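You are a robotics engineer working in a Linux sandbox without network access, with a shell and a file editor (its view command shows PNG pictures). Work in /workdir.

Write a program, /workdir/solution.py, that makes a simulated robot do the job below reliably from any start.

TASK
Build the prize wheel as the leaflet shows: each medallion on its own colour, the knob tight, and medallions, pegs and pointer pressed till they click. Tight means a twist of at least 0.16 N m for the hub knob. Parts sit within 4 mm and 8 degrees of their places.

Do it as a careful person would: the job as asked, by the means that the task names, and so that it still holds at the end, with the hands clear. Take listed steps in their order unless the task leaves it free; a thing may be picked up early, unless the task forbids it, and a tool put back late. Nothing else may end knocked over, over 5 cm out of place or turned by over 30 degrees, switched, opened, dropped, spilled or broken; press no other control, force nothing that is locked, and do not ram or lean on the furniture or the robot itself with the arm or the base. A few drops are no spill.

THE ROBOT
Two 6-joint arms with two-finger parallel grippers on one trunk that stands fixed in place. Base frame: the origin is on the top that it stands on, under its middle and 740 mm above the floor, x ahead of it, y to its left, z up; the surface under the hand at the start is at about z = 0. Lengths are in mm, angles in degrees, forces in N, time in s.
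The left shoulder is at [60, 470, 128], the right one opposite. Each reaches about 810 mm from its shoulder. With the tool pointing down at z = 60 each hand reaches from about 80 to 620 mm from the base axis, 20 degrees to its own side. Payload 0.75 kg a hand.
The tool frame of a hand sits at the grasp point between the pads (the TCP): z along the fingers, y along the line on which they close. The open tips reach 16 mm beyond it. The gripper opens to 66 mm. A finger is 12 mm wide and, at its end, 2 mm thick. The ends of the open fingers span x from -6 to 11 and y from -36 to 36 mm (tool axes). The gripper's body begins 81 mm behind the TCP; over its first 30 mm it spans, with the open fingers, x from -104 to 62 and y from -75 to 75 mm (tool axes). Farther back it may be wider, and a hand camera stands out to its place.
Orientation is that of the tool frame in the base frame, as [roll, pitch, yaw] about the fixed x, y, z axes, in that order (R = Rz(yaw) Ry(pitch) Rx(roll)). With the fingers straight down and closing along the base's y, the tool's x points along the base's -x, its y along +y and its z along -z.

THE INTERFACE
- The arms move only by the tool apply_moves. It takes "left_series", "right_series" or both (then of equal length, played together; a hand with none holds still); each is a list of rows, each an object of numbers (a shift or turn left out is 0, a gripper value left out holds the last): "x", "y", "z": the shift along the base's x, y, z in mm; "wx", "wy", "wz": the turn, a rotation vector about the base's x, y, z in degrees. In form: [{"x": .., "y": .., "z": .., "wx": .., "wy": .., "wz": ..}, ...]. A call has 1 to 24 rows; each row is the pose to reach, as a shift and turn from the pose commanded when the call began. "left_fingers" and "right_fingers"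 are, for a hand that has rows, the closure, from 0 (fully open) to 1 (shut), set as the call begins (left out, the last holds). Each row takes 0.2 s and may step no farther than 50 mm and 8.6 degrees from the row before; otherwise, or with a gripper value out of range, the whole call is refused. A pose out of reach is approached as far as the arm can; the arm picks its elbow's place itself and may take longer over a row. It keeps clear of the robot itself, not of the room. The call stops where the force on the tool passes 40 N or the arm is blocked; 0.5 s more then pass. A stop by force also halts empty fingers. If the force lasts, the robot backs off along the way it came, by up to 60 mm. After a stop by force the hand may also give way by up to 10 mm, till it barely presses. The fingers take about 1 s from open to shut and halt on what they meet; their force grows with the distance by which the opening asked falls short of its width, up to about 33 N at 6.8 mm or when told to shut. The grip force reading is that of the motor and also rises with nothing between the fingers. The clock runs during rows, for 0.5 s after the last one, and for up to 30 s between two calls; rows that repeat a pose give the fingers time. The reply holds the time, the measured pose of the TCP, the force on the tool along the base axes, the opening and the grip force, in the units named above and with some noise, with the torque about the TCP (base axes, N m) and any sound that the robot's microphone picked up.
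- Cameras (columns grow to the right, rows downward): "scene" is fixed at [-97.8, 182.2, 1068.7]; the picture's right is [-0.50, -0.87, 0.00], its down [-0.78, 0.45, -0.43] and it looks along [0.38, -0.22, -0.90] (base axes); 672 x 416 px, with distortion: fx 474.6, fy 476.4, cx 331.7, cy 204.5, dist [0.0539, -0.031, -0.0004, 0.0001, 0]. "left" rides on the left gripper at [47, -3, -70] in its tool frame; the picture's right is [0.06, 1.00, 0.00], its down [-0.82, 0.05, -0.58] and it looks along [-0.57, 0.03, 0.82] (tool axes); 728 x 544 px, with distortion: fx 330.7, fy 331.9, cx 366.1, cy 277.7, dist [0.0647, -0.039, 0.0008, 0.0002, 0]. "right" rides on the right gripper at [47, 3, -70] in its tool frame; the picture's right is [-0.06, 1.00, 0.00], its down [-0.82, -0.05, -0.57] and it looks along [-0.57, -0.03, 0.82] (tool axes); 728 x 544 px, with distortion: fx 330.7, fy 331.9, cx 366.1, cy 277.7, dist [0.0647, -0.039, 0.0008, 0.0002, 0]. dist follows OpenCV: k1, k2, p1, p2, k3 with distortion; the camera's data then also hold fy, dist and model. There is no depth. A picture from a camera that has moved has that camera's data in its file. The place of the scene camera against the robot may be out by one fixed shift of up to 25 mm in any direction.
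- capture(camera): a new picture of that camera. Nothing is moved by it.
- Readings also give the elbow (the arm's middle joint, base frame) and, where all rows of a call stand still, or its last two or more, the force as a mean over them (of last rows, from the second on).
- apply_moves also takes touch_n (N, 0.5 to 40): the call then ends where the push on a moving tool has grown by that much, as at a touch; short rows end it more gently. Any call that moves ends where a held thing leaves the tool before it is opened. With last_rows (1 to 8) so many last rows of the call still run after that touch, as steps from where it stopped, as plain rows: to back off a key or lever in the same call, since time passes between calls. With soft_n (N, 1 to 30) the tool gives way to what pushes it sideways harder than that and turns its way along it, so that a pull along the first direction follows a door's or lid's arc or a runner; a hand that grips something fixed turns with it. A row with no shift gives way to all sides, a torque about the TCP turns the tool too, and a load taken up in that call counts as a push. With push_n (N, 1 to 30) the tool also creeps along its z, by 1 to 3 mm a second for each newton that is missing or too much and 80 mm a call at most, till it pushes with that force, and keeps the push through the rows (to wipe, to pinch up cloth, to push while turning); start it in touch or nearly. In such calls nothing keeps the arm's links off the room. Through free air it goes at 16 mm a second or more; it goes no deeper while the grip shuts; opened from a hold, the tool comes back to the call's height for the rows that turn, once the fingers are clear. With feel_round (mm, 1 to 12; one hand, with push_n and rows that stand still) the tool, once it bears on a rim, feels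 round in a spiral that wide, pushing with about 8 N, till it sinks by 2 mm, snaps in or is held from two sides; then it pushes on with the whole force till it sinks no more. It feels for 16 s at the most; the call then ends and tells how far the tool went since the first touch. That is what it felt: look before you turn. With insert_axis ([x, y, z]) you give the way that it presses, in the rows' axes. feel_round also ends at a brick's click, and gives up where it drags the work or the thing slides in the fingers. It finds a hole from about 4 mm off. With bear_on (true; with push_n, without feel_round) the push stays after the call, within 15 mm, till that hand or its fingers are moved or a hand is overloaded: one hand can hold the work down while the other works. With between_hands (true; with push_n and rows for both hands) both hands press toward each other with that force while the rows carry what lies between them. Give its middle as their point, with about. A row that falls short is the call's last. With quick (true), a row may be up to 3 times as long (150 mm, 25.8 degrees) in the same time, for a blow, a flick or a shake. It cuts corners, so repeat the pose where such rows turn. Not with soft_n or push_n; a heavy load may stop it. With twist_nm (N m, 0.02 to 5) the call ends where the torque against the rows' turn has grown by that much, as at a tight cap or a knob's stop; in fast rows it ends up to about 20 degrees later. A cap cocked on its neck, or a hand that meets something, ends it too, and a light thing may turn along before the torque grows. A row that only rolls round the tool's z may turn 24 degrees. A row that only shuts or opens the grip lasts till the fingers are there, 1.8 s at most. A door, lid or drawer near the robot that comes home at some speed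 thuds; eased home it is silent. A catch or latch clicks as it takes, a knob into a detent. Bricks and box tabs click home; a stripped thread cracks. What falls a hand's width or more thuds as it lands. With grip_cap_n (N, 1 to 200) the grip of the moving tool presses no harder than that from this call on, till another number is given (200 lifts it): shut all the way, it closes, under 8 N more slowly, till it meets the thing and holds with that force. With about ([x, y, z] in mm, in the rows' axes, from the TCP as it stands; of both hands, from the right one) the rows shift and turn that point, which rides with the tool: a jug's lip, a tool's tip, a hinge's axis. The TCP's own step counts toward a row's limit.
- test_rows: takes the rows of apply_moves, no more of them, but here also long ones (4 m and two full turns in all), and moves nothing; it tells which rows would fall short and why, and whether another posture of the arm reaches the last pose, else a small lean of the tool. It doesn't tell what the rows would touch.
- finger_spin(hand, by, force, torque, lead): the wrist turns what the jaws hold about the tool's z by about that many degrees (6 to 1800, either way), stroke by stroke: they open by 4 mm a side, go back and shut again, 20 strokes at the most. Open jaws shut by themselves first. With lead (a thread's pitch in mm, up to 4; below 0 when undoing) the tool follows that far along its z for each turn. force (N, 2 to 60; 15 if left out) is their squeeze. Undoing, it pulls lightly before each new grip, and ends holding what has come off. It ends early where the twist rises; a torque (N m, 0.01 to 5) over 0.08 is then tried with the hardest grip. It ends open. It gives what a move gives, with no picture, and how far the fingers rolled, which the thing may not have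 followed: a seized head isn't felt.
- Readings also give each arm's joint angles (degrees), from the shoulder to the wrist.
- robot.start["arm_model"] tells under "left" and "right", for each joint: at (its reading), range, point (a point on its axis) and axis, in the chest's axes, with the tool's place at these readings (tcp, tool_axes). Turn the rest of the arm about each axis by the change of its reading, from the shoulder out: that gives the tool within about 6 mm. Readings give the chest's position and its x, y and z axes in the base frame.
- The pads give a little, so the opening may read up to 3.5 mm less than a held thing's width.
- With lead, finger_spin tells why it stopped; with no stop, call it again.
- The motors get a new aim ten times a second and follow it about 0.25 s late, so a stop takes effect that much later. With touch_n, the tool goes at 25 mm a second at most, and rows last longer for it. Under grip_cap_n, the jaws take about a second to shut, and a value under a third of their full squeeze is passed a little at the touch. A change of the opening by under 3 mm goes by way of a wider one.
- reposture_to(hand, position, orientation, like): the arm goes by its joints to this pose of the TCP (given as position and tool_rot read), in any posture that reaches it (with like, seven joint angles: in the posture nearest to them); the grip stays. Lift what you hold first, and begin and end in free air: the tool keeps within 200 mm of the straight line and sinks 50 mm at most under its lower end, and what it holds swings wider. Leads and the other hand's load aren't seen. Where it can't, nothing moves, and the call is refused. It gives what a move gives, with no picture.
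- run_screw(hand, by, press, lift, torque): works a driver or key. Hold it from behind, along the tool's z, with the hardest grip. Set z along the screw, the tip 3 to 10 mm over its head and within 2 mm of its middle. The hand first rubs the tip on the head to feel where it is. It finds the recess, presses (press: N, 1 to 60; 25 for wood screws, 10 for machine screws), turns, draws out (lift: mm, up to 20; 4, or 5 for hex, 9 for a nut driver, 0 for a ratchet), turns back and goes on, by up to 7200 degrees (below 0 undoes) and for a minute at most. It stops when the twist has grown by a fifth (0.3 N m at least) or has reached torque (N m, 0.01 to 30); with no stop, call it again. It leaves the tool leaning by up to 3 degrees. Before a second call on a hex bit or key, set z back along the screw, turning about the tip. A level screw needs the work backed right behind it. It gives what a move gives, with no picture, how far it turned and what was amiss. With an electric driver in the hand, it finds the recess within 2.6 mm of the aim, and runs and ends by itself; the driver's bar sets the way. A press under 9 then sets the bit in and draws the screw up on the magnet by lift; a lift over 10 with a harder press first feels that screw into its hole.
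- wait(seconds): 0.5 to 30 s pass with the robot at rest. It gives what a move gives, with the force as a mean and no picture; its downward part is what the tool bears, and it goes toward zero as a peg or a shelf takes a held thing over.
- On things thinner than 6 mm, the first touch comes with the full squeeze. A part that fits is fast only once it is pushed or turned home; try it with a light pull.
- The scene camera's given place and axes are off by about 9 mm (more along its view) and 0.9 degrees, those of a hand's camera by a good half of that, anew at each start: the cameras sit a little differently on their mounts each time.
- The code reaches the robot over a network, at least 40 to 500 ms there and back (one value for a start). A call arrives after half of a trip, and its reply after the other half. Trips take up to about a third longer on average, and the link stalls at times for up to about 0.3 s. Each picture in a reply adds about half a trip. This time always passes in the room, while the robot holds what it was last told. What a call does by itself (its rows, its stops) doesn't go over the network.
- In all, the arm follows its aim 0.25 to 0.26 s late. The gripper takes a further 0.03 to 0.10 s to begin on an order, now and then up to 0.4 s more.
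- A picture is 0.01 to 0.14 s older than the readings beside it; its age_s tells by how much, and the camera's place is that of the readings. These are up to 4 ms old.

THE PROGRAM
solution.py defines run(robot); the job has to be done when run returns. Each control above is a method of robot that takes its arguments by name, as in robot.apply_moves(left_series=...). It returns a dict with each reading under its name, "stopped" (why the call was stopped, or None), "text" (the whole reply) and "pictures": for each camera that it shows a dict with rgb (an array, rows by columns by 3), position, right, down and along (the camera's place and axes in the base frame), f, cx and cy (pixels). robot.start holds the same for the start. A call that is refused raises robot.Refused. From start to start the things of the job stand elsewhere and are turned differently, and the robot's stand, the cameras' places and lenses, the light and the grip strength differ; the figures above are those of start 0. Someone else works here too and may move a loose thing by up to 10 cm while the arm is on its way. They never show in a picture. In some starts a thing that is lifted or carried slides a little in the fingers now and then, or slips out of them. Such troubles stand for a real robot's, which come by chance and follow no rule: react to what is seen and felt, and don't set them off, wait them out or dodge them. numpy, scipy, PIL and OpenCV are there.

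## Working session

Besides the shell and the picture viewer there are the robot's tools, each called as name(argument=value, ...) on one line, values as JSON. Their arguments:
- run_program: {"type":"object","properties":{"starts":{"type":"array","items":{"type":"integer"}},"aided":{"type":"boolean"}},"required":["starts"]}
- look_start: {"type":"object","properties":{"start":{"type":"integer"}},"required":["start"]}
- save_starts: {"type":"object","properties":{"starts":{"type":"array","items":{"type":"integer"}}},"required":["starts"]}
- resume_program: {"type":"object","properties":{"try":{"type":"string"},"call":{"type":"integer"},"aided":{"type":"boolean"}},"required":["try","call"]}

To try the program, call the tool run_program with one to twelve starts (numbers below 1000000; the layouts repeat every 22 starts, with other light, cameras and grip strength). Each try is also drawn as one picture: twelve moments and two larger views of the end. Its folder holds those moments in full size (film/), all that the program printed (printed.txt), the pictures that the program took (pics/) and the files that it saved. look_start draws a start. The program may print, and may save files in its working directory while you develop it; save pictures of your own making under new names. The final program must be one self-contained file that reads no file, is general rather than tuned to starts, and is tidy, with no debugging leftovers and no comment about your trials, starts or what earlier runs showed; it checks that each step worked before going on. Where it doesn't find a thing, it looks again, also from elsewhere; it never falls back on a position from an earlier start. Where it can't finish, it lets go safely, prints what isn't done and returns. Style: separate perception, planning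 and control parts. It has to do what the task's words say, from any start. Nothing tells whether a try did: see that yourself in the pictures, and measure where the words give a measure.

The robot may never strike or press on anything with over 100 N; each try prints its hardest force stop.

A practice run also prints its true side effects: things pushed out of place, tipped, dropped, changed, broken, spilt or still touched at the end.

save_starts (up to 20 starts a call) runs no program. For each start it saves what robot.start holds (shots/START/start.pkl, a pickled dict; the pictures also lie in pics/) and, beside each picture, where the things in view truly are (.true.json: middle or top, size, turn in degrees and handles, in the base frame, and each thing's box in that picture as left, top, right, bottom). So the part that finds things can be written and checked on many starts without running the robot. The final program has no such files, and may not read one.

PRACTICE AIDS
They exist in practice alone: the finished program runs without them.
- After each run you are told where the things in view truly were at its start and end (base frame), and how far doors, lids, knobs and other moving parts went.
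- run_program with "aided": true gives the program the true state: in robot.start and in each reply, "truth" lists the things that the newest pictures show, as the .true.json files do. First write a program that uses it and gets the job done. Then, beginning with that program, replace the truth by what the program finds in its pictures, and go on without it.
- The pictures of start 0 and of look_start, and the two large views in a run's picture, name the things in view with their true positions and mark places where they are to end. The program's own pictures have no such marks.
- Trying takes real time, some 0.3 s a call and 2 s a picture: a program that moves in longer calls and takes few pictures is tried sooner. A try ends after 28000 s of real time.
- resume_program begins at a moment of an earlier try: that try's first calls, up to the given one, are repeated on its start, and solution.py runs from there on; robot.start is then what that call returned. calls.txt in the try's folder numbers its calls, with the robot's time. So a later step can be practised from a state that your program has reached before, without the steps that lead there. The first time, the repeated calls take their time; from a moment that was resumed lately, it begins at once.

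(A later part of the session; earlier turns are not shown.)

```bash
cd /workdir && cat src/a_geometry.py src/b_kinematics.py src/c_shapes.py
```

```text
import itertools
from dataclasses import dataclass, replace
from functools import cached_property, lru_cache

import cv2
import numpy as np
from scipy.linalg import block_diag
from scipy.ndimage import gaussian_filter, maximum_filter
from scipy.spatial.transform import Rotation

# =============================================================================================
# Geometry. Lengths are in mm, angles in degrees, poses are 4 x 4 matrices.
# =============================================================================================

UP = np.array([0.0, 0.0, 1.0])


def rot(vector):
    return cv2.Rodrigues(np.radians(np.array(vector, float)))[0]


def rotvec(matrix):
    return Rotation.from_matrix(matrix[:3, :3]).as_rotvec(degrees=True)


def pose(position=(0, 0, 0), axes=None):
    result = np.eye(4)
    result[:3, 3] = position
    if axes is not None:
        result[:3, :3] = axes
    return result


def nudge(vector):
    """The pose made of a shift (first three numbers) and a rotation vector (last three)."""
    return pose(vector[:3], rot(vector[3:]))


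def inverse(frame):
    return pose(-frame[:3, :3].T @ frame[:3, 3], frame[:3, :3].T)


def carry(frame, points):
    return np.asarray(points, float) @ frame[:3, :3].T + frame[:3, 3]


def shifted(frame, shift):
    return pose(frame[:3, 3] + shift, frame[:3, :3])


def turned(frame, turn, about):
    """The frame after a turn (rotation vector) about a point, both in the parent's axes."""
    return pose(about, rot(turn)) @ pose(-np.asarray(about, float)) @ frame


def gap(goal, frame):
    """Shift and turn, in the parent's axes, that lead from the frame to the goal."""
    return np.r_[goal[:3, 3] - frame[:3, 3], rotvec(goal[:3, :3] @ frame[:3, :3].T)]


def length(vectors):
    return np.linalg.norm(vectors, axis=-1)


def unit(vectors):
    return vectors / (length(vectors)[..., None] + 1e-12)


def polar(radius, angle, z=0.0):
    return np.array([radius * np.cos(np.radians(angle)), radius * np.sin(np.radians(angle)), z])


def heading(vector):
    return np.degrees(np.arctan2(vector[1], vector[0]))


def wrap(angle, period=360):
    return (angle + period / 2) % period - period / 2


def swing(source, target):
    """The shortest turn that takes one direction to another."""
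    axis = np.cross(source, target)
    return unit(axis) * np.degrees(np.arctan2(length(axis), np.dot(source, target)))


def level(position, yaw=0.0):
    return pose(position, rot([0, 0, yaw]))


def spokes(count):
    angles = np.arange(count) * 2 * np.pi / count
    return np.c_[np.cos(angles), np.sin(angles), np.zeros(count)]


def lathe(*profile, at=(0, 0, 0)):
    """Corner points of a convex solid of revolution, given as (radius, height) pairs."""
    return np.vstack([spokes(32) * radius + UP * z for radius, z in profile]) + at


def offset(frame, other):
    """The nudge that leads from a frame to another."""
    relative = inverse(frame) @ other
    return np.r_[relative[:3, 3], rotvec(relative)]


def transfer(source, target):
    """The matrix that turns a small nudge of one frame into that of a frame fixed to it."""
    relative = inverse(target) @ source
    axes = relative[:3, :3]
    lever = np.radians(np.cross(relative[:3, 3], axes.T).T)
    return np.block([[axes, lever], [np.zeros((3, 3)), axes]])


def grid(xs, ys, z=0.0):
    return np.stack(np.meshgrid(xs, ys, [z], indexing="ij"), -1).reshape(-1, 3)


def hand_axes(yaw, lean=0.0):
    """Tool axes with the fingers down, facing `yaw`, their tips leaning ahead by `lean`."""
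    return rot([0, 0, yaw]) @ rot([0, 180 - lean, 0])


class Linkage:
    """Kinematics of one arm. Joint angles are signed alike for both arms."""

    MOVING = [0, 1, 3, 4, 5, 6]

    def __init__(self, model, chest):
        points = np.array(model["point"])[self.MOVING]
        axes = np.array(model["axis"])[self.MOVING]
        upper, fore, hand = points[2] - points[1], points[4] - points[2], model["tcp"] - points[4]
        self.shoulder = points[1] + chest
        self.upper, self.fore, self.hand = length(np.array([upper, fore, hand]))
        self.signs = np.sign([axes[0, 2], 1, 1, axes[3] @ fore, 1, axes[5] @ hand])
        self.crank = swing(UP, upper) @ axes[1] - model["at"][1]
        self.low, self.high = np.array(model["range"])[self.MOVING].T

    def chain(self, joints):
        """The tool's pose, a point on each joint's axis, and those axes."""
        waist = rot([0, 0, joints[0]])
        elbow = self.shoulder + waist @ rot([0, joints[1] + self.crank, 0])[:, 2] * self.upper
        fore = waist @ rot([0, joints[1] + joints[2] - 90, 0]) @ rot([joints[3], 0, 0])
        wrist = elbow + fore[:, 0] * self.fore
        tool = fore @ rot([0, joints[4] + 90, 0]) @ rot([0, 0, joints[5]])
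        points = np.array([self.shoulder, self.shoulder, elbow, wrist, wrist, wrist])
        axes = np.array([UP, waist[:, 1], waist[:, 1], fore[:, 0], fore[:, 1], tool[:, 2]])
        return pose(wrist + tool[:, 2] * self.hand, tool), points, axes

    def tool(self, joints):
        return self.chain(joints)[0]

    def jacobian(self, joints):
        """The nudge of the tool for one degree of each joint."""
        tool, points, axes = self.chain(joints)
        shifts = np.radians(np.cross(axes, tool[:3, 3] - points))
        return np.hstack([shifts @ tool[:3, :3], axes @ tool[:3, :3]]).T

    def burden(self, joints):
        """How much the arm's weight loads each joint; about 1 in a middling posture."""
        tool, points, axes = self.chain(joints)
        shares = np.array([[0, 0, 1], [.3, .5, .2], [0, .75, .25], [0, 0, 1], [0, 0, 1], [0, 0, 1]])
        centres = shares @ np.array([points[2], points[3], tool[:3, 3]])
        return -np.cross(axes, centres - points)[:, 2] / 300

    def solve(self, tool, margin=0.0):
        """Joint angles for a tool pose, so far inside their ranges, or None."""
        wrist = tool[:3, 3] - tool[:3, 2] * self.hand - self.shoulder
        span = length(wrist)
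        if not 60 < span < self.upper + self.fore - 1 - margin:
            return None
        inner = np.arccos((self.upper ** 2 + span ** 2 - self.fore ** 2) / (2 * self.upper * span))
        outer = np.arccos((self.fore ** 2 + span ** 2 - self.upper ** 2) / (2 * self.fore * span))
        upper, fore = np.degrees(np.arccos(wrist[2] / span) + np.array([-inner, outer]))
        rest = rot([0, 90 - fore, 0]) @ rot([0, 0, -heading(wrist)]) @ tool[:3, :3]
        twist, spin = heading([-rest[2, 2], rest[1, 2]]), heading([-rest[0, 0], rest[0, 1]])
        bend = np.degrees(np.arccos(np.clip(rest[0, 2], -1, 1)))
        joints = np.array([heading(wrist), upper - self.crank, fore - upper + self.crank,
                           twist, bend, spin])
        inside = np.all((joints > self.low + margin) & (joints < self.high - margin))
        return joints if inside else None

    def sharpen(self, joints, tool):
        """Rough joint angles, mended so that they give the tool's pose."""
        jacobian, miss = self.jacobian(joints), offset(self.tool(joints), tool)
        return joints + np.linalg.solve(jacobian.T @ jacobian + np.eye(6) / 100, jacobian.T @ miss)


# =============================================================================================
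# Shapes: what the kit's pieces and the robot's fingers look like.
# =============================================================================================

# For each colour its tone (see `tone`) less that of the table's wood, and how far it scatters.
TONES = {"wood": [(0, 0, -.02), (.07, .09, .11)], "grey": [(-.2, .37, -.21), (.07, .07, .1)],
         "brown": [(.11, .15, -.22), (.08, .08, .1)], "brass": [(.08, -.36, -.26), (.16, .22, .22)],
         "red": [(.9, .23, -.25), (.2, .12, .17)], "yellow": [(-.09, -.55, -.02), (.09, .27, .12)],
         "green": [(-.77, -.11, -.25), (.2, .12, .17)], "blue": [(-.54, .9, -.2), (.15, .15, .17)],
         "white": [(-.18, .31, .12), (.09, .08, .12)], "black": [(-.08, .25, -.52), (.09, .13, .15)]}
SHEEN = [(.14, .01, -.55), (.1, .11, .09)]  # of glossy black that mirrors the table
SECTORS = ["red", "yellow", "green", "blue", "white", "black"]

WIDE_OPEN = 66.0
PAD, TIP = 3.3, 16.0  # tool x of the middle of the fingers, tool z of their ends
GRIP = np.array([PAD, 0, TIP - 5])  # the point of the tool at which parts are pinched
REST = np.array([0.0, -30, 112, 0, 98, 0])  # a folded posture with the hand high

AXLE_AT, POST_AT = pose([-20, 0, 22]), pose([102, 0, 22])  # on the base


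def slab(half_x, half_y, corner, *heights):
    """Corner points of a plate with rounded corners."""
    arcs = spokes(32) @ rot([0, 0, 1e-3])
    ring = arcs * corner + np.sign(arcs) * [half_x - corner, half_y - corner, 0]
    return np.vstack([ring * [1, side, 1] + UP * z for z in heights for side in (1, -1)])


def silhouette(corners, eye, toward, count):
    """Points along the outline of a convex solid, with directions along it and out of it."""
    local = (corners - eye) @ rot(swing(UP, toward))
    flat = (local[:, :2] / local[:, 2:]).astype(np.float32)
    ring = corners[cv2.convexHull(flat, returnPoints=False)[:, 0]]
    sides = np.roll(ring, -1, 0) - ring
    ends = np.cumsum(length(sides))
    places = (np.arange(count) + 0.5) * ends[-1] / count
    index = np.searchsorted(ends, places)
    along = unit(sides)[index]
    points = (ring + sides)[index] + along * (places - ends[index])[:, None]
    out = unit(np.cross(along, points - eye))
    return points, along, out * np.sign(np.sum(out * (points - corners.mean(0)), 1))[:, None]


@dataclass
class Block:
    """An obstacle: a box with rounded corners that stands on its frame."""
    frame: np.ndarray
    half_x: float
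    half_y: float
    height: float
    corner: float = 0.0


def drum(at, radius, height):
    return Block(pose(at), radius, radius, height, radius)


@dataclass
class Edges:
    """Points on a shape's edges. Inside lies `paint`: colours, "darker", or None for any change."""
    points: np.ndarray
    along: np.ndarray
    out: np.ndarray
    width: np.ndarray = 3.0
    paint: np.ndarray = None


class Plate:
    """A flat thing that is darker than the table: the base or a tray."""

    def __init__(self, half_x, half_y, corner, floor, rim, colour, fittings=()):
        self.size, self.floor = np.array([half_x, half_y, rim]), floor
        self.corners = slab(half_x, half_y, corner, 1, rim)
        square = spokes(32) / np.abs(spokes(32)).max(1, keepdims=True)
        self.patches = [(square * (self.size + margin) + UP * rim * share, name)
                        for margin, share, name in [(-60, 1, colour), (-28, 1, colour),
                                                    (-8, 1, colour), (10, .5, "wood"),
                                                    (22, .5, "wood")]]
        self.blocks = [Block(np.eye(4), half_x, half_y, floor, corner), *fittings]
        for side in (1, -1) if rim > floor else ():
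            self.blocks += [Block(pose([side * (half_x - 2), 0, 0]), 3, half_y, rim + 1, 3),
                            Block(pose([0, side * (half_y - 2), 0]), half_x, 3, rim + 1, 3)]

    def edges(self, view, frame):
        outline = silhouette(self.corners, carry(inverse(frame), view.eye), UP, 200)
        return Edges(*outline, paint="darker")


class Leaflet:
    """The leaflet on its stand. Its frame lies at the middle of its foot; it leans back along x."""

    HALF_WIDTH, HEIGHT, LEAN = 210, 300, 30

    def __init__(self):
        self.slope = rot([0, self.LEAN - 90, 0])
        self.corners = grid((0, self.HEIGHT), (-self.HALF_WIDTH, self.HALF_WIDTH)) @ self.slope.T
        middle = pose(axes=self.slope) @ pose([self.HEIGHT / 2, 0, -150])
        self.blocks = [Block(middle, self.HEIGHT / 2, self.HALF_WIDTH, 150)]
        across = np.linspace(-1, 1, 15) * (self.HALF_WIDTH - 9)
        margins = np.vstack([grid([9, 20], across), grid(range(30, 300, 30), across[[0, -1]])])
        around = np.vstack([grid([-10, -25], across), grid([5], across[[0, -1]] * 1.15)])
        self.patches = [(margins @ self.slope.T, "white"), (around, "wood")]

    def edges(self, view, frame):
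        outline = silhouette(self.corners, carry(inverse(frame), view.eye), self.slope[:, 2], 200)
        return Edges(*outline, paint=view.colour(carry(frame, self.patches[0][0]))[None])


class Fingers:
    """The outline of both fingers as the hand's camera sees it, in the tool frame."""

    OUTLINE = np.array([[18.4, 150, -34], [18.4, 24.3, -34], [14.7, 15.7, -15], [8.67, 1.53, 16],
                        [8.67, 0, 16], [-1.27, -.05, 16], [-19.96, 5.14, -35.2], [-36.5, 9.8, -80],
                        [-36.5, 200, -80]])

    def __init__(self, opening):
        self.sides = [(self.OUTLINE + [0, opening / 2, 0]) * [1, side, 1] for side in (1, -1)]

    def edges(self, view, frame):
        rows = []
        for corners, side in zip(self.sides, (1, -1)):
            for first, count, out in ((2, 20, side), (4, 12, -side), (5, 20, -side)):
                run = corners[first + 1] - corners[first]
                rows += [(corners[first] + share * run, unit(run), (0, out, 0))
                         for share in np.linspace(.08, .92, count)]
        return Edges(*np.array(rows).transpose(1, 0, 2))


class Kind:
    """A sort of small part: convex solids, each with its colour, that stand on the origin.

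    It is held by its first solid, at the height `pinch`. Creases are circles that show on it:
    radius, height, and slope of the normal there."""

    def __init__(self, name, pinch, solids, creases=()):
        self.name, self.pinch, self.solids, self.creases = name, pinch, solids, creases
        self.corners = np.vstack([corners for corners, _ in solids])
        self.radius, _, self.height = solids[0][0].max(0)
        self.blocks = []
        for corners, _ in solids:
            half = np.ptp(corners, axis=0) / 2
            self.blocks.append(Block(pose(corners.min(0) + half * [1, 1, 0]), *half[:2],
                                     2 * half[2], half[:2].min()))

    def outlines(self, eye, spacing):
        """For each solid, the edge points that lie on the outline of the whole."""
        cones = [silhouette(corners, eye, unit(corners.mean(0) - eye),
                            int(2 * length(np.ptp(corners, axis=0)) / spacing) + 6)
                 for corners, _ in self.solids]
        for cone in cones:
            rows = np.array(cone)
            for other in cones:
                if other is not cone:
                    rows = rows[:, np.max((rows[0] - eye) @ other[2].T, 1) > .05]
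            yield rows

    def edges(self, view, frame):
        eye = carry(inverse(frame), view.eye)
        rows = list(self.outlines(eye, 1))
        for radius, z, slope in self.creases:
            out = spokes(int(6 * radius))
            points, (aside, upward, _) = out * radius + UP * z, polar(1, slope)
            shown = np.sum(unit(eye - points) * (out * aside + UP * upward), 1) > .25
            rows.append(np.array([points, np.cross(UP, out), out])[:, shown])
        return Edges(*np.hstack(rows))


class Wheel(Kind):
    """The wheel with its painted face, rings and sockets. Its x axis runs through the red sector.

    `fitted` gives the top and the radius of each part on it, which hides what lies behind."""

    RADIUS, FACE, PAINTED = 92.0, 8.8, 90.0
    RING_AT, RING_INNER, RING_OUTER, RING_TOP = 55.0, 14.0, 16.5, 14.8
    SOCKET_AT, SOCKET_OUTER, SOCKET_TOP = 82.0, 7.0, 17.0
    HUB, HUB_TOP = 17.0, 32.0

    def __init__(self, fitted=()):
        spots = [(28, 0), (33, 14), (33, -14), (48, 24), (48, -24), (62, 23), (62, -23),
                 (73, 17), (73, -17), (81, 12), (81, -12), (83, 20), (83, -20)]
        self.patches = [(np.array([polar(r, 60 * k + a, self.FACE) for r, a in spots]), name)
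                        for k, name in enumerate(SECTORS)]
        self.rings = [polar(self.RING_AT, 60 * k, self.RING_TOP) for k in range(6)]
        self.sockets = [polar(self.SOCKET_AT, 60 * k + 30, self.SOCKET_TOP) for k in range(6)]
        self.uprights = [(UP * (self.HUB_TOP - 3), 18)] + [(s - 2 * UP, 8.5) for s in self.sockets]
        self.uprights += fitted
        drums = [(self.HUB, UP * self.HUB_TOP), (self.RADIUS, UP * self.FACE)]
        drums += [(self.RING_OUTER, top) for top in self.rings]
        drums += [(self.SOCKET_OUTER, top) for top in self.sockets]
        super().__init__("wheel", 17, [(lathe((radius, -top[2]), (radius, 0), at=top), "brass")
                                       for radius, top in drums])

    def outlines(self, eye):
        def circle(centre, radius, count, outward, side, width):
            out = spokes(count)
            points = centre + out * radius
            shown = np.sum((eye - points) * out, 1) * side >= 0
            return np.c_[points, np.cross(UP, out), out * outward, np.full(count, width)][shown]

        yield circle(UP * self.FACE, self.PAINTED, 120, 1, 0, 6)
        yield circle(UP * self.HUB_TOP, self.HUB - .5, 36, -1, -1, 4)
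        for k, side in itertools.product(range(6), (1, -1)):
            along, out = polar(1, 30 + 60 * k), polar(side, 120 + 60 * k)
            yield np.array([np.r_[along * r + UP * self.FACE - out / 2, along, out, 4]
                            for r in np.linspace(22, 72, 14)])
        for ring in self.rings:
            yield circle(ring, self.RING_OUTER, 28, -1, -1, 2)
            yield circle(ring, self.RING_INNER, 28, 1, 1, 2)

    def edges(self, view, frame):
        eye = carry(inverse(frame), view.eye)
        rows = np.vstack(list(self.outlines(eye)))
        for top, radius in self.uprights:
            sight, apart = eye - rows[:, :3], top - rows[:, :3]
            limit = np.clip(apart[:, 2] / sight[:, 2], 0, 1)
            share = np.sum((apart * sight)[:, :2], 1) / np.sum(sight[:, :2] ** 2, 1)
            passing = length((apart - sight * np.clip(share, 0, limit)[:, None])[:, :2])
            rows = rows[(passing > radius) | (limit == 0)]
        inside = rows[:, :3] - rows[:, 6:9] - eye
        beneath = eye + inside * (self.FACE - eye[2]) / inside[:, 2:]
        paints = np.array([view.colour(carry(frame, spots)) for spots, _ in self.patches])
        sector = np.round(heading(beneath.T) / 60).astype(int) % 6
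        return Edges(rows[:, :3], rows[:, 3:6], rows[:, 6:9], rows[:, 9], paints[sector])


def flat(outline, height):
    return np.array([(x, y * side, z) for x, y in outline for side in (1, -1) for z in (0, height)])


BEARING = Kind("bearing", 7, [(lathe((26.5, 0), (27.2, 1), (27.2, 11), (26.5, 12)), "white")],
               [(6.6, 12, 90)])
KNOB = Kind("knob", 8, [(lathe((15.3, 0), (16.2, 1), (16.2, 14.5), (12, 17), (5, 18)), "brass")],
            [(16.2, 14.5, 0)])
MEDALLIONS = [Kind(name + " medallion", 15, [(lathe((13.05, 6.9), (13.05, 19.9), (12.1, 21)), name),
                                            (lathe((12.7, 0), (13.4, 1.2), (13.4, 6.9)), name)],
                   [(13.05, 6.9, 0), (12.1, 21, 45)]) for name in SECTORS]
PEG = Kind("peg", 18, [(lathe((5.95, 8.7), (5.95, 26.7), (4.8, 30)), "brass"),
                      (lathe((1.6, 0), (2.7, 1.2), (2.7, 8.7)), "brass")], [(4.8, 30, 30)])
SPACER = Kind("spacer", 42, [(lathe((8.4, 0), (8.9, 1), (8.9, 57), (8.4, 58)), "black")],
              [(4.4, 58, 90)])
POINTER = Kind("pointer", 12, [(lathe((10, 0), (10, 16.7), (5, 19)), "brass"),
                              (flat([(9, 4.9), (26.3, 4.9)], 4.2), "red"),
                              (flat([(26.3, 11.9), (50.2, 0)], 4.2), "red")], [(10, 16.7, 0)])
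KINDS = [BEARING, KNOB, *MEDALLIONS, PEG, SPACER, POINTER]

AXLE = Kind("axle", 0, [(lathe((6, 0), (6, 41), (4, 43)), "grey"),
                        (lathe((4, 43), (4, 51), (3, 52)), "grey")])
POST = Kind("post", 0, [(lathe((4, 0), (4, 67), (2.5, 69)), "grey")])
SOCKET = Kind("socket", 0, [(lathe((7, 0), (7, 8)), "brass")], [(7, 8, 45), (3.7, 8, 90)])
WHEEL, LEAFLET = Wheel(), Leaflet()
BASE = Plate(125, 105, 16, 22, 21.5, "brown",
             [drum(AXLE_AT[:3, 3], 6, 52), drum(POST_AT[:3, 3], 4, 69)])
WHEEL_TRAY = Plate(109, 109, 8.5, 4, 12, "grey")
PARTS_TRAY = Plate(144, 114, 8.5, 4, 12, "grey",
                   [drum([x, -82, 0], 8, 12) for x in range(-115, 116, 46)]
                   + [drum([x, y, 0], 3, 9) for x, y in ((-110, 82), (16, 82), (94, 82), (87, 1))])
```

```bash
cd /workdir && cat src/d_vision.py src/e_parts.py
```

```text
# =============================================================================================
# Perception, first part: pictures, and fitting shapes to them.
# =============================================================================================

def tone(rgb):
    """Redness, blueness and brightness, as logarithms, so that light and cast are offsets."""
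    logs = np.log(np.asarray(rgb, np.float32) + 10)
    return logs @ np.array([[1, 0, .15], [-1, -1, .15], [0, 1, .15]], np.float32)


def sample(image, pixels, method=cv2.INTER_LINEAR):
    if not pixels.size:
        return np.zeros(pixels.shape[:-1] + image.shape[2:], image.dtype)
    places = np.clip(pixels, -9, 9999).astype(np.float32).reshape(-1, pixels.shape[-2], 2)
    return cv2.remap(image, places, None, method).reshape(pixels.shape[:-1] + image.shape[2:])


class View:
    """A picture freed of distortion, with the pose of its camera."""

    def __init__(self, picture):
        self.focal = np.array([picture["f"], picture.get("fy", picture["f"])])
        self.centre = np.array([picture["cx"], picture["cy"]])
        matrix = np.r_[np.c_[np.diag(self.focal), self.centre], [[0, 0, 1]]]
        rows, columns = picture["rgb"].shape[:2]
        u, v = cv2.initUndistortRectifyMap(matrix, np.array(picture.get("dist", np.zeros(5))),
                                           None, matrix, (columns, rows), cv2.CV_32FC1)
        self.rgb = cv2.remap(picture["rgb"], u, v, cv2.INTER_CUBIC, None, cv2.BORDER_REPLICATE)
        self.clear = ((u > 2) & (v > 2) & (u < columns - 3) & (v < rows - 3)).astype(np.uint8)
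        axes = np.array([picture["right"], picture["down"], picture["along"]]).T
        self.pose = pose(picture["position"], Rotation.from_matrix(axes).as_matrix())
        self.rig = self.joints = None

    @property
    def eye(self):
        return self.pose[:3, 3]

    def project(self, points, camera=None):
        local = carry(inverse(self.pose if camera is None else camera), points)
        return local[..., :2] / np.maximum(local[..., 2:], 1) * self.focal + self.centre

    def shows(self, pixels):
        inside = np.clip(pixels, 0, np.array(self.clear.shape[::-1]) - 1)
        u, v = np.moveaxis(np.round(inside).astype(int), -1, 0)
        return (self.clear[v, u] > 0) & np.all(inside == pixels, -1)

    def hide(self, outline, margin):
        corners = [np.clip(self.project(outline), -9000, 9000).astype(np.int32)]
        cv2.fillPoly(self.clear, corners, 0)
        cv2.polylines(self.clear, corners, True, 0, 2 * margin)

    def colour(self, points):
        pixels = self.project(points)
        seen = sample(self.rgb, pixels)[self.shows(pixels)]
        return np.median(seen, 0) if len(seen) else np.zeros(3)

    @cached_property
    def wood(self):
        """The tone of the table, which serves as white balance."""
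        tones = tone(self.rgb[::4, ::4][self.clear[::4, ::4] > 0])
        red, blue, bright = tones.T
        woody = tones[(red + blue < -.04) & (blue < -.15) & (red > 0) & (bright > 2)]
        return np.median(np.vstack([woody, np.tile([.22, -.36, 2.3], (100, 1))]), 0)

    @cached_property
    def labels(self):
        """For each pixel, 1 + the index of the nearest of TONES; 0 where nothing is seen."""
        tones = tone(cv2.blur(self.rgb, (3, 3))) - np.float32(self.wood)
        misfits = [np.square(tones - np.float32(known)) @ np.float32([1, 1, .5])
                   for known, _ in TONES.values()]
        return (np.argmin(misfits, 0) + 1).astype(np.uint8) * self.clear

    @cached_property
    def likeness(self):
        """For each colour, a picture of how surely the pixels have it, from 0 to 255."""
        tones, odds = tone(cv2.GaussianBlur(self.rgb, (3, 3), .7)) - np.float32(self.wood), []
        for known, scatter in np.float32([*TONES.values(), SHEEN]):
            misfit = 1 + np.square(tones - known) @ (scatter ** -2 / 6)
            odds.append(1 / (np.square(np.square(misfit)) * scatter.prod()))
        odds.append(odds.pop() + odds.pop())
        rivals = sum(odds[:3]) + sum(odds[3:]) / 4
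        return {name: np.uint8(255 * odd / (.75 * odd + rivals))
                for name, odd in list(zip(TONES, odds))[3:]}

    def across(self, points, along, out):
        """Pixels of edge points, outward normals there, and pixels per mm along those."""
        pixels = self.project(points)
        normals = unit(self.project(points + .1 * along) - pixels)[:, ::-1] * [1, -1]
        scale = 10 * np.sum((self.project(points + .1 * out) - pixels) * normals, 1)
        return pixels, normals * np.where(scale < 0, -1, 1)[:, None], np.abs(scale)


def agreement(view, shape, frame, nudges):
    """After each nudge of a shape, the share of its colour patches that a picture bears out."""
    points = np.vstack([spots for spots, _ in shape.patches])
    expected = [list(TONES).index(name) + 1 for spots, name in shape.patches for _ in spots]
    turns = Rotation.from_rotvec(nudges[:, 3:], degrees=True).as_matrix()
    moved = points @ turns.transpose(0, 2, 1) + nudges[:, None, :3]
    found = sample(view.labels, view.project(carry(frame, moved)), cv2.INTER_NEAREST)
    return np.sum(found == expected, 1) / (np.sum(found > 0, 1) + 8)


def search(view, shape, frame, covariance):
    """The pose, within an uncertainty, at which a shape's colours agree best with a picture."""
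    chance = np.random.default_rng(0)
    root, best = np.linalg.cholesky(covariance), np.zeros((1, 6))
    for count, spread in ((3000, 1.2), (800, .4), (600, .25), (600, .15), (600, .08), (600, .04)):
        tries = np.vstack([best, chance.choice(best, count) + chance.normal(0, spread, (count, 6))])
        scores = agreement(view, shape, frame, tries @ root.T) - .002 * np.sum(tries ** 2, 1)
        best = tries[np.argsort(-scores)[:20]]
    return frame @ nudge(root @ best[0]), scores.max()


def step(profiles, window):
    """At each place of each profile, the mean after it less the mean before it."""
    total = np.cumsum(profiles, 1)
    rows, places = np.ogrid[:profiles.shape[0], :profiles.shape[1]]
    window = np.reshape(window, (-1, 1))
    at = [total[rows, np.clip(places + shift, 0, profiles.shape[1] - 1)]
          for shift in (window, 0, -1, -1 - window)]
    return ((at[0] - at[1] - at[2] + at[3]).T / window.T).T


def evidence(view, frame, edges, reach):
    """How much each half pixel across each edge point looks like that edge, from 0 to 1."""
    axes = frame[:3, :3].T
    pixels, normals, scale = view.across(carry(frame, edges.points), edges.along @ axes,
                                         edges.out @ axes)
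    steps = np.arange(-2 * reach - 17, 2 * reach + 18) / 2
    places = pixels[:, None] + normals[:, None] * steps[:, None]
    beside = normals[:, None, ::-1] * [1, -1]
    profiles = np.mean([sample(view.rgb, places + beside * d) for d in (-1, 0, 1)], 0)
    wide = np.clip(scale * edges.width * 2, 3, 16).astype(int)
    if edges.paint is None:
        sharp = 200 * length(step(tone(profiles), 2))
        fitting = np.minimum(length(step(tone(profiles), 4)) / .2, 1)
    elif isinstance(edges.paint, str):
        sharp = np.maximum(step(profiles[..., :2].mean(-1), 2), 0)
        fitting = np.clip(step(np.log(profiles[..., :2].mean(-1) + 10), 4) / .35, 0, 1)
    else:
        sharp = length(step(profiles, 2))
        foreign = np.minimum(length(tone(profiles) - tone(edges.paint)[:, None]) / .3, 1)
        fitting = np.maximum(step(foreign, wide), 0)
    strength = (fitting * sharp / (maximum_filter(sharp, (1, 7)) + 8)) ** 2
    hidden = maximum_filter(~view.shows(places), (1, 7))
    return pixels, normals, np.where(hidden, 0, strength)[:, 17:-17]


@dataclass
class Fit:
    """A fitted pose, what the picture alone tells about it, and how many edge points agree."""
    frame: np.ndarray
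    information: np.ndarray
    matched: float
    share: float


def align(view, shape, guess, covariance, reaches, begin=None):
    """Draws a shape's edges to those in a picture, looking ever less far (pixels) for them."""
    frame, prior = guess if begin is None else begin, np.linalg.inv(covariance)
    for reach in reaches:
        edges = shape.edges(view, frame)
        pixels, normals, strength = evidence(view, frame, edges, reach)
        jacobian = np.array([np.sum((view.project(carry(frame @ nudge(d), edges.points)) - pixels)
                                    * normals, 1) * 100 for d in np.eye(6) / 100]).T
        steps, change = np.arange(-2 * reach, 2 * reach + 1) / 2, np.zeros(6)
        pull = prior @ offset(frame, guess)
        for spread in np.repeat([.6, .4, .28], 4) * reach:
            likely = strength * np.exp(-.5 * ((steps - (jacobian @ change)[:, None]) / spread) ** 2)
            mass = likely.sum(1)
            trust, aim = mass / (mass + .3), likely @ steps / (mass + 1e-9)
            weighted = jacobian.T * trust / (1 + spread) ** 2
            change = np.linalg.solve(weighted @ jacobian + prior, weighted @ aim + pull)
        frame = frame @ nudge(change)
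    return Fit(frame, weighted @ jacobian, trust.sum(), trust.sum() / (view.shows(pixels).sum() + 5))


def variances(*deviations):
    return np.diag(np.square(np.hstack(deviations)).astype(float))


def in_sight(view, shape, frame):
    """How many of a shape's edge points lie in a picture."""
    return view.shows(view.project(carry(frame, shape.edges(view, frame).points))).sum()


def recognise(view, shape, guess, covariance):
    """The fit of a large thing near a guess, found by its colours if need be; else None."""
    if in_sight(view, shape, guess) < 60:
        return None
    fits = [align(view, shape, guess, covariance, (8, 4, 3))]
    doubt = np.sqrt(np.trace(covariance[:3, :3]) + 3 * np.trace(covariance[3:, 3:]))
    if doubt > 5 or fits[0].share < .4:
        begin = search(view, shape, guess, covariance + variances(3, 3, 2, .5, .5, .5))[0]
        fits += [align(view, shape, guess, 4 * covariance, reaches, begin)
                 for reaches in ((16, 8, 4, 3), (6, 4, 3))]
    fit = max(fits, key=lambda fit: fit.matched)
    if isinstance(shape, Wheel):  # its edges repeat with every sector; its colours don't
        turns = np.outer(range(6), [0, 0, 0, 0, 0, 60])
        best = np.argmax(agreement(view, shape, fit.frame, turns) + .15 * np.eye(6)[0])
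        if best:
            fit = align(view, shape, fit.frame @ nudge(turns[best]), covariance, (4, 3))
    trace("sight", shape, guess, fit, doubt)  # DEV
    return fit if fit.share > .3 and fit.matched > 30 else None


@dataclass
class Estimate:
    """A pose, the covariance of a nudge of it, and the share of edges that last bore it out."""
    frame: np.ndarray
    covariance: np.ndarray
    share: float = 0.0

    def at(self, place):
        """The estimate of a frame that is fixed to this one."""
        lever = transfer(np.eye(4), place)
        return Estimate(self.frame @ place, lever @ self.covariance @ lever.T, self.share)

    def loosened(self, centre, *deviations):
        """With further doubt, given as a nudge of another frame."""
        lever = transfer(centre, self.frame)
        return replace(self, covariance=self.covariance + lever @ variances(*deviations) @ lever.T)

    def updated(self, fit):
        information = np.linalg.inv(self.covariance) + fit.information
        return Estimate(fit.frame, np.linalg.inv(information), fit.share)

    def refined(self, view, shape, count=6):
        """With what a picture tells about a small shape, fitted from several first guesses."""
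        root = np.linalg.cholesky(self.covariance)
        tries = np.vstack([np.zeros(6), np.random.default_rng(0).normal(0, 1, (count - 1, 6))])
        fits = [align(view, shape, self.frame, self.covariance, (7, 4, 3, 2),
                      self.frame @ nudge(root @ draw)) for draw in tries]
        return self.updated(max(fits, key=lambda fit: fit.matched - np.sum(
            np.linalg.solve(root, offset(self.frame, fit.frame)) ** 2) / 2))


# =============================================================================================
# Perception, second part: where the cameras and the large things truly are.
# =============================================================================================

WOBBLE = (.4, .4, .4, .1, .1, .1)  # how far a calibrated camera's pose errs from picture to picture


class SceneRig:
    """The fixed camera. Its unknowns are a nudge of its given pose."""

    def __init__(self, view):
        self.given = view.pose
        self.values, self.deviations = np.zeros(6), np.array([15, 15, 20, .8, .8, .8])

    def camera(self, joints):
        return self.given @ nudge(self.values)

    def sensitivity(self, joints):
        return np.eye(6)


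class HandRig:
    """An arm with its camera. Unknown are each joint's offset and give, and the camera's seat."""

    SAG = np.array([0, 1.02, .58, .5, .5, 0])  # degrees for each unit of burden

    def __init__(self, linkage, mount):
        self.linkage, self.given = linkage, mount
        self.values = np.zeros(18)
        self.deviations = np.array([2.5, 1, 1, 4, 2, 2.5,
                                    .01, .3, .3, .3, .3, .01,
                                    4, 4, 8, .5, .5, .5])

    @property
    def mount(self):
        return self.given @ nudge(self.values[12:])

    def error(self, joints):
        """The true joint angles less their readings."""
        return self.values[:6] + self.values[6:12] * self.linkage.burden(joints)

    def order(self, joints):
        """The joint angles to command so that the arm balances at the given true ones."""
        return joints - self.error(joints) - self.SAG * self.linkage.burden(joints)

    def camera(self, joints):
        """The camera's pose at these readings; without readings, its pose on the tool."""
        if joints is None:
            return self.mount
        return self.linkage.tool(joints + self.error(joints)) @ self.mount

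    def sensitivity(self, joints):
        """The nudge of the camera for a unit change of each unknown."""
        if joints is None:
            return np.eye(18)[12:]
        motion = transfer(np.eye(4), self.mount) @ self.linkage.jacobian(joints + self.values[:6])
        return np.hstack([motion, motion * self.linkage.burden(joints), np.eye(6)])


class Landmark:
    """A thing of known shape. Its unknowns are a nudge of a first guess at its pose."""

    def __init__(self, shape, guess, deviations):
        self.shape, self.guess = shape, guess
        self.values, self.deviations = np.zeros(6), np.array(deviations, float)

    @property
    def frame(self):
        return self.guess @ nudge(self.values)


class Calibration:
    """Finds the unknowns of rigs and landmarks that best explain all sightings."""

    def __init__(self):
        self.slots, self.sightings = {}, []
        self.covariance = np.zeros((0, 0))

    def add(self, unknown):
        first = len(self.covariance)
        self.slots[unknown] = slice(first, first + len(unknown.values))
        self.covariance = block_diag(self.covariance, variances(unknown.deviations))
        return unknown

    def begin(self, view):
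        """Finds the large things in the scene camera's picture, and returns them as landmarks."""
        self.add(view.rig)
        marks = []
        for shape, at, yaw, turn in ((BASE, (320, 50, 0), -90, 10),
                                     (PARTS_TRAY, (320, -250, 0), -90, 10),
                                     (WHEEL, (320, 330, 4), -90, 70), (WHEEL_TRAY, None, 0, 25),
                                     (LEAFLET, (500, 50, 0), 0, 5)):
            spread, at = (80, at) if at else (8, marks[-1].frame[:3, 3] * [1, 1, 0])
            frame, _ = search(view, shape, level(at, yaw), variances(spread, spread, .01, .01, .01, turn))
            marks.append(self.add(Landmark(shape, level([*frame[:2, 3], at[2]], heading(frame[:, 0])),
                                           [30, 30, .2, .03, .03, 6])))
            self.sight(view, marks[-1])
        return marks

    def predict(self, rig, joints, landmark):
        """The landmark's pose in the camera's frame, and its nudge for each unknown."""
        relative = inverse(rig.camera(joints)) @ landmark.frame
        jacobian = np.zeros((6, len(self.covariance)))
        jacobian[:, self.slots[landmark]] = np.eye(6)
        jacobian[:, self.slots[rig]] = -transfer(np.eye(4), relative) @ rig.sensitivity(joints)
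        return relative, jacobian

    def note(self, view, joints, landmark, fit, wobble):
        relative = inverse(view.pose) @ fit.frame
        information = np.linalg.solve(np.eye(6) + fit.information @ wobble, fit.information)
        self.sightings.append((view.rig, joints, landmark, relative, information))
        self.solve()
        view.pose = view.rig.camera(view.joints)

    def sight(self, view, landmark):
        """Looks for a landmark about where it should be, and learns from it if it is there."""
        relative, jacobian = self.predict(view.rig, view.joints, landmark)
        lever = transfer(np.eye(4), relative)
        wobble = lever @ variances(WOBBLE) @ lever.T
        covariance = jacobian @ self.covariance @ jacobian.T + 4 * wobble
        fit = recognise(view, landmark.shape, landmark.frame, covariance)
        if fit:
            self.note(view, view.joints, landmark, fit, wobble)
        return fit

    def sight_fingers(self, view, opening):
        """Learns how the camera sits on the hand from the fingers in its picture."""
        rig = view.rig
        lever = transfer(rig.mount, np.eye(4))
        covariance = lever @ variances(1.5 * rig.deviations[12:]) @ lever.T
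        guess = view.pose @ inverse(rig.given)
        fit = max((align(view, Fingers(opening), guess, covariance, (50, 24, 12, 6, 3),
                         shifted(guess, view.pose[:3, 2] * depth))
                   for depth in (-18, -9, 0, 9, 18)), key=lambda fit: fit.matched)
        trace("fingers", view, fit)  # DEV
        if fit.share > .55:
            tool = self.add(Landmark(None, np.eye(4), [.2, .2, .2, .1, .1, .1]))
            self.note(view, None, tool, fit, np.zeros((6, 6)))
        return fit.share > .55

    def solve(self):
        prior = np.hstack([unknown.deviations for unknown in self.slots]) ** -2.0
        for stage in range(4):
            normal = np.diag(prior)
            pull = -prior * np.hstack([unknown.values for unknown in self.slots])
            for rig, joints, landmark, seen, information in self.sightings:
                relative, jacobian = self.predict(rig, joints, landmark)
                miss = offset(relative, seen)
                weight = 1 / (1 + miss @ information @ miss / 15) if stage else 1
                normal += weight * jacobian.T @ information @ jacobian
                pull += weight * jacobian.T @ information @ miss
            self.covariance = np.linalg.inv(normal)
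            for unknown, slot in self.slots.items():
                unknown.values = unknown.values + self.covariance[slot] @ pull


# =============================================================================================
# Perception, third part: finding the small parts.
# =============================================================================================

def resting(kind, middle, yaw, tilt):
    """The pose of a part that stands (tilt 0), lies (90) or is upside down (180) on a spot."""
    rise = kind.radius if tilt == 90 else kind.height / 2
    return level(middle + UP * rise, yaw) @ pose(axes=rot([0, tilt, 0])) @ pose(-UP * kind.height / 2)


def match(view, kind, frame, shifts):
    """How well a picture shows a part at a pose after each shift, from 0 to 1.

    The part's colour has to fill its outline, and to end there in an edge on every side."""
    eye, middle = carry(inverse(frame), view.eye), carry(frame, UP * kind.height / 2)
    moves = (view.project(middle + shifts) - view.project(middle))[:, None]
    scores, sides = [], []
    for rows, (corners, colour) in zip(kind.outlines(eye, 2.5), kind.solids):
        if rows.shape[1]:
            pixels, normals, _ = view.across(carry(frame, rows[0]), *(rows[1:] @ frame[:3, :3].T))
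            normals *= max(view.focal[0] / length(eye) / 1.4, 1)
            core = (pixels + view.project(carry(frame, corners.mean(0)))) / 2
            inner, outer = (tone(sample(view.rgb, pixels + d * normals + moves)) for d in (-2, 1))
            inside, outside = (sample(view.likeness[colour], places + moves) / np.float32(255)
                               for places in (core, pixels + 3 * normals))
            scores.append([np.minimum(length(inner - outer) / .18, 1) * (1 - .6 * outside), inside])
            sides.append(np.maximum(unit(normals) @ spokes(8)[:, :2].T, 0) ** 4 + 1e-3)
    (edge, inside), sides = np.dstack(scores), np.vstack(sides)
    return np.prod(edge @ sides / sides.sum(0), 1) ** (1 / 8) * np.minimum(.25 + inside.mean(1), 1)


def locate(views, kind, frame, reach):
    """The best score over several pictures, and the pose for it, within `reach` on the level."""
    steps = np.arange(-reach, reach + .1, 1.25)
    shifts, scores = grid(steps, steps), []
    for view in views:
        score = match(view, kind, frame, shifts).reshape(len(steps), -1)
        scores.append((.2 * score + .8 * maximum_filter(score, 3)).ravel())
    scores = np.sum(scores, 0) / (len(views) + .2)
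    return scores.max(), shifted(frame, shifts[scores.argmax()])


def visible(view, points, space):
    """Which points a picture shows from near enough, with nothing large in the way."""
    sights = view.eye - points
    seen = view.shows(view.project(points)) & (length(sights) < 400) & (unit(sights)[:, 2] > .45)
    for way in (6, 16, 32, 60, 100):
        seen[seen] = space.distance((points + unit(sights) * way)[seen]) > 0
    return seen


def identify(views, kind, spot):
    """The best score and pose for a part near a spot on the floor, however it rests there."""
    found = []
    for tilt in (0, 90, 180):
        reach = 15 if kind is KNOB else 12.5 if tilt == 90 else 7.5
        found += [locate(views, kind, resting(kind, spot, yaw, tilt), reach)
                  for yaw in range(0, 360, 15 if tilt == 90 or kind is POINTER else 360)]
        best = max(found, key=lambda option: option[0] * (1 + .04 * option[1][2, 2]))
        if not .15 < best[0] < .75 or kind in (POINTER, BEARING):
            break
    return best


def blobs(views, kind, cells, seen):
    """The cells of a 4 mm map above which a patch of a part's colour stands out, best first."""
    points, strength = cells.reshape(-1, 3), 0
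    for rise in (min(kind.radius, .6 * kind.height), .7 * kind.height):
        total = np.zeros(len(points))
        for view, shown in zip(views, seen):
            pixels = view.project(points[shown] + UP * rise)
            total[shown] += sample(view.likeness[kind.solids[0][1]], pixels)
        layer = (total / (np.sum(seen, 0) + .3) / 255).reshape(cells.shape[:2])
        for size in (.8, 1.6, 3.2):
            strength = np.maximum(strength, gaussian_filter(layer, size) - gaussian_filter(layer, 4 * size))
    peaks = (strength == maximum_filter(strength, 5)) & (strength > .2)
    return cells[peaks][np.argsort(-strength[peaks])]


@dataclass(eq=False)
class Thing:
    """Something on the table, with the score of its detection."""
    shape: object
    frame: np.ndarray
    score: float = 1.0

    @property
    def middle(self):
        return carry(self.frame, UP * self.shape.height / 2)


def detect(views, kinds, cells, space):
    """Whatever looks like one of the parts on a map of the floor."""
    seen = [visible(view, cells.reshape(-1, 3) + 9 * UP, space) for view in views]
    for kind in kinds:
        for spot in blobs(views, kind, cells, seen)[:30 if kind is PEG else 14]:
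            around = spot + lathe((kind.radius, 6), (kind.radius, kind.height))[::4]
            shown = {view: visible(view, around, space).mean() for view in views}
            useful = sorted((view for view in views if shown[view] > .7),
                            key=lambda view: length(view.eye - spot) / shown[view] ** 2)[:5]
            if useful:
                score, frame = identify(useful, kind, spot)
                least = .33 if spot[2] < 10 else .5  # the wheel's own fittings resemble parts
                if score > least and space.distance(carry(frame, kind.corners) + 4 * UP).min() > -6:
                    yield Thing(kind, frame, score)


def distinct(things, taken):
    """The things, best first, without those that overlap a better one or a place that is taken."""
    def apart(one, other):
        axes = [carry(thing.frame, np.outer([.15, .5, .85], UP * thing.shape.height)) for thing in (one, other)]
        return length((axes[0] - axes[1][:, None])[..., :2]).min() / (one.shape.radius + other.shape.radius)

    kept = []
    for thing in sorted(things, key=lambda thing: -thing.score):
        if (all(apart(thing, other) > .9 for other in kept) and
                all(length(thing.middle - other.middle) > 18 for other in taken)):
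            kept.append(thing)
    return kept
```

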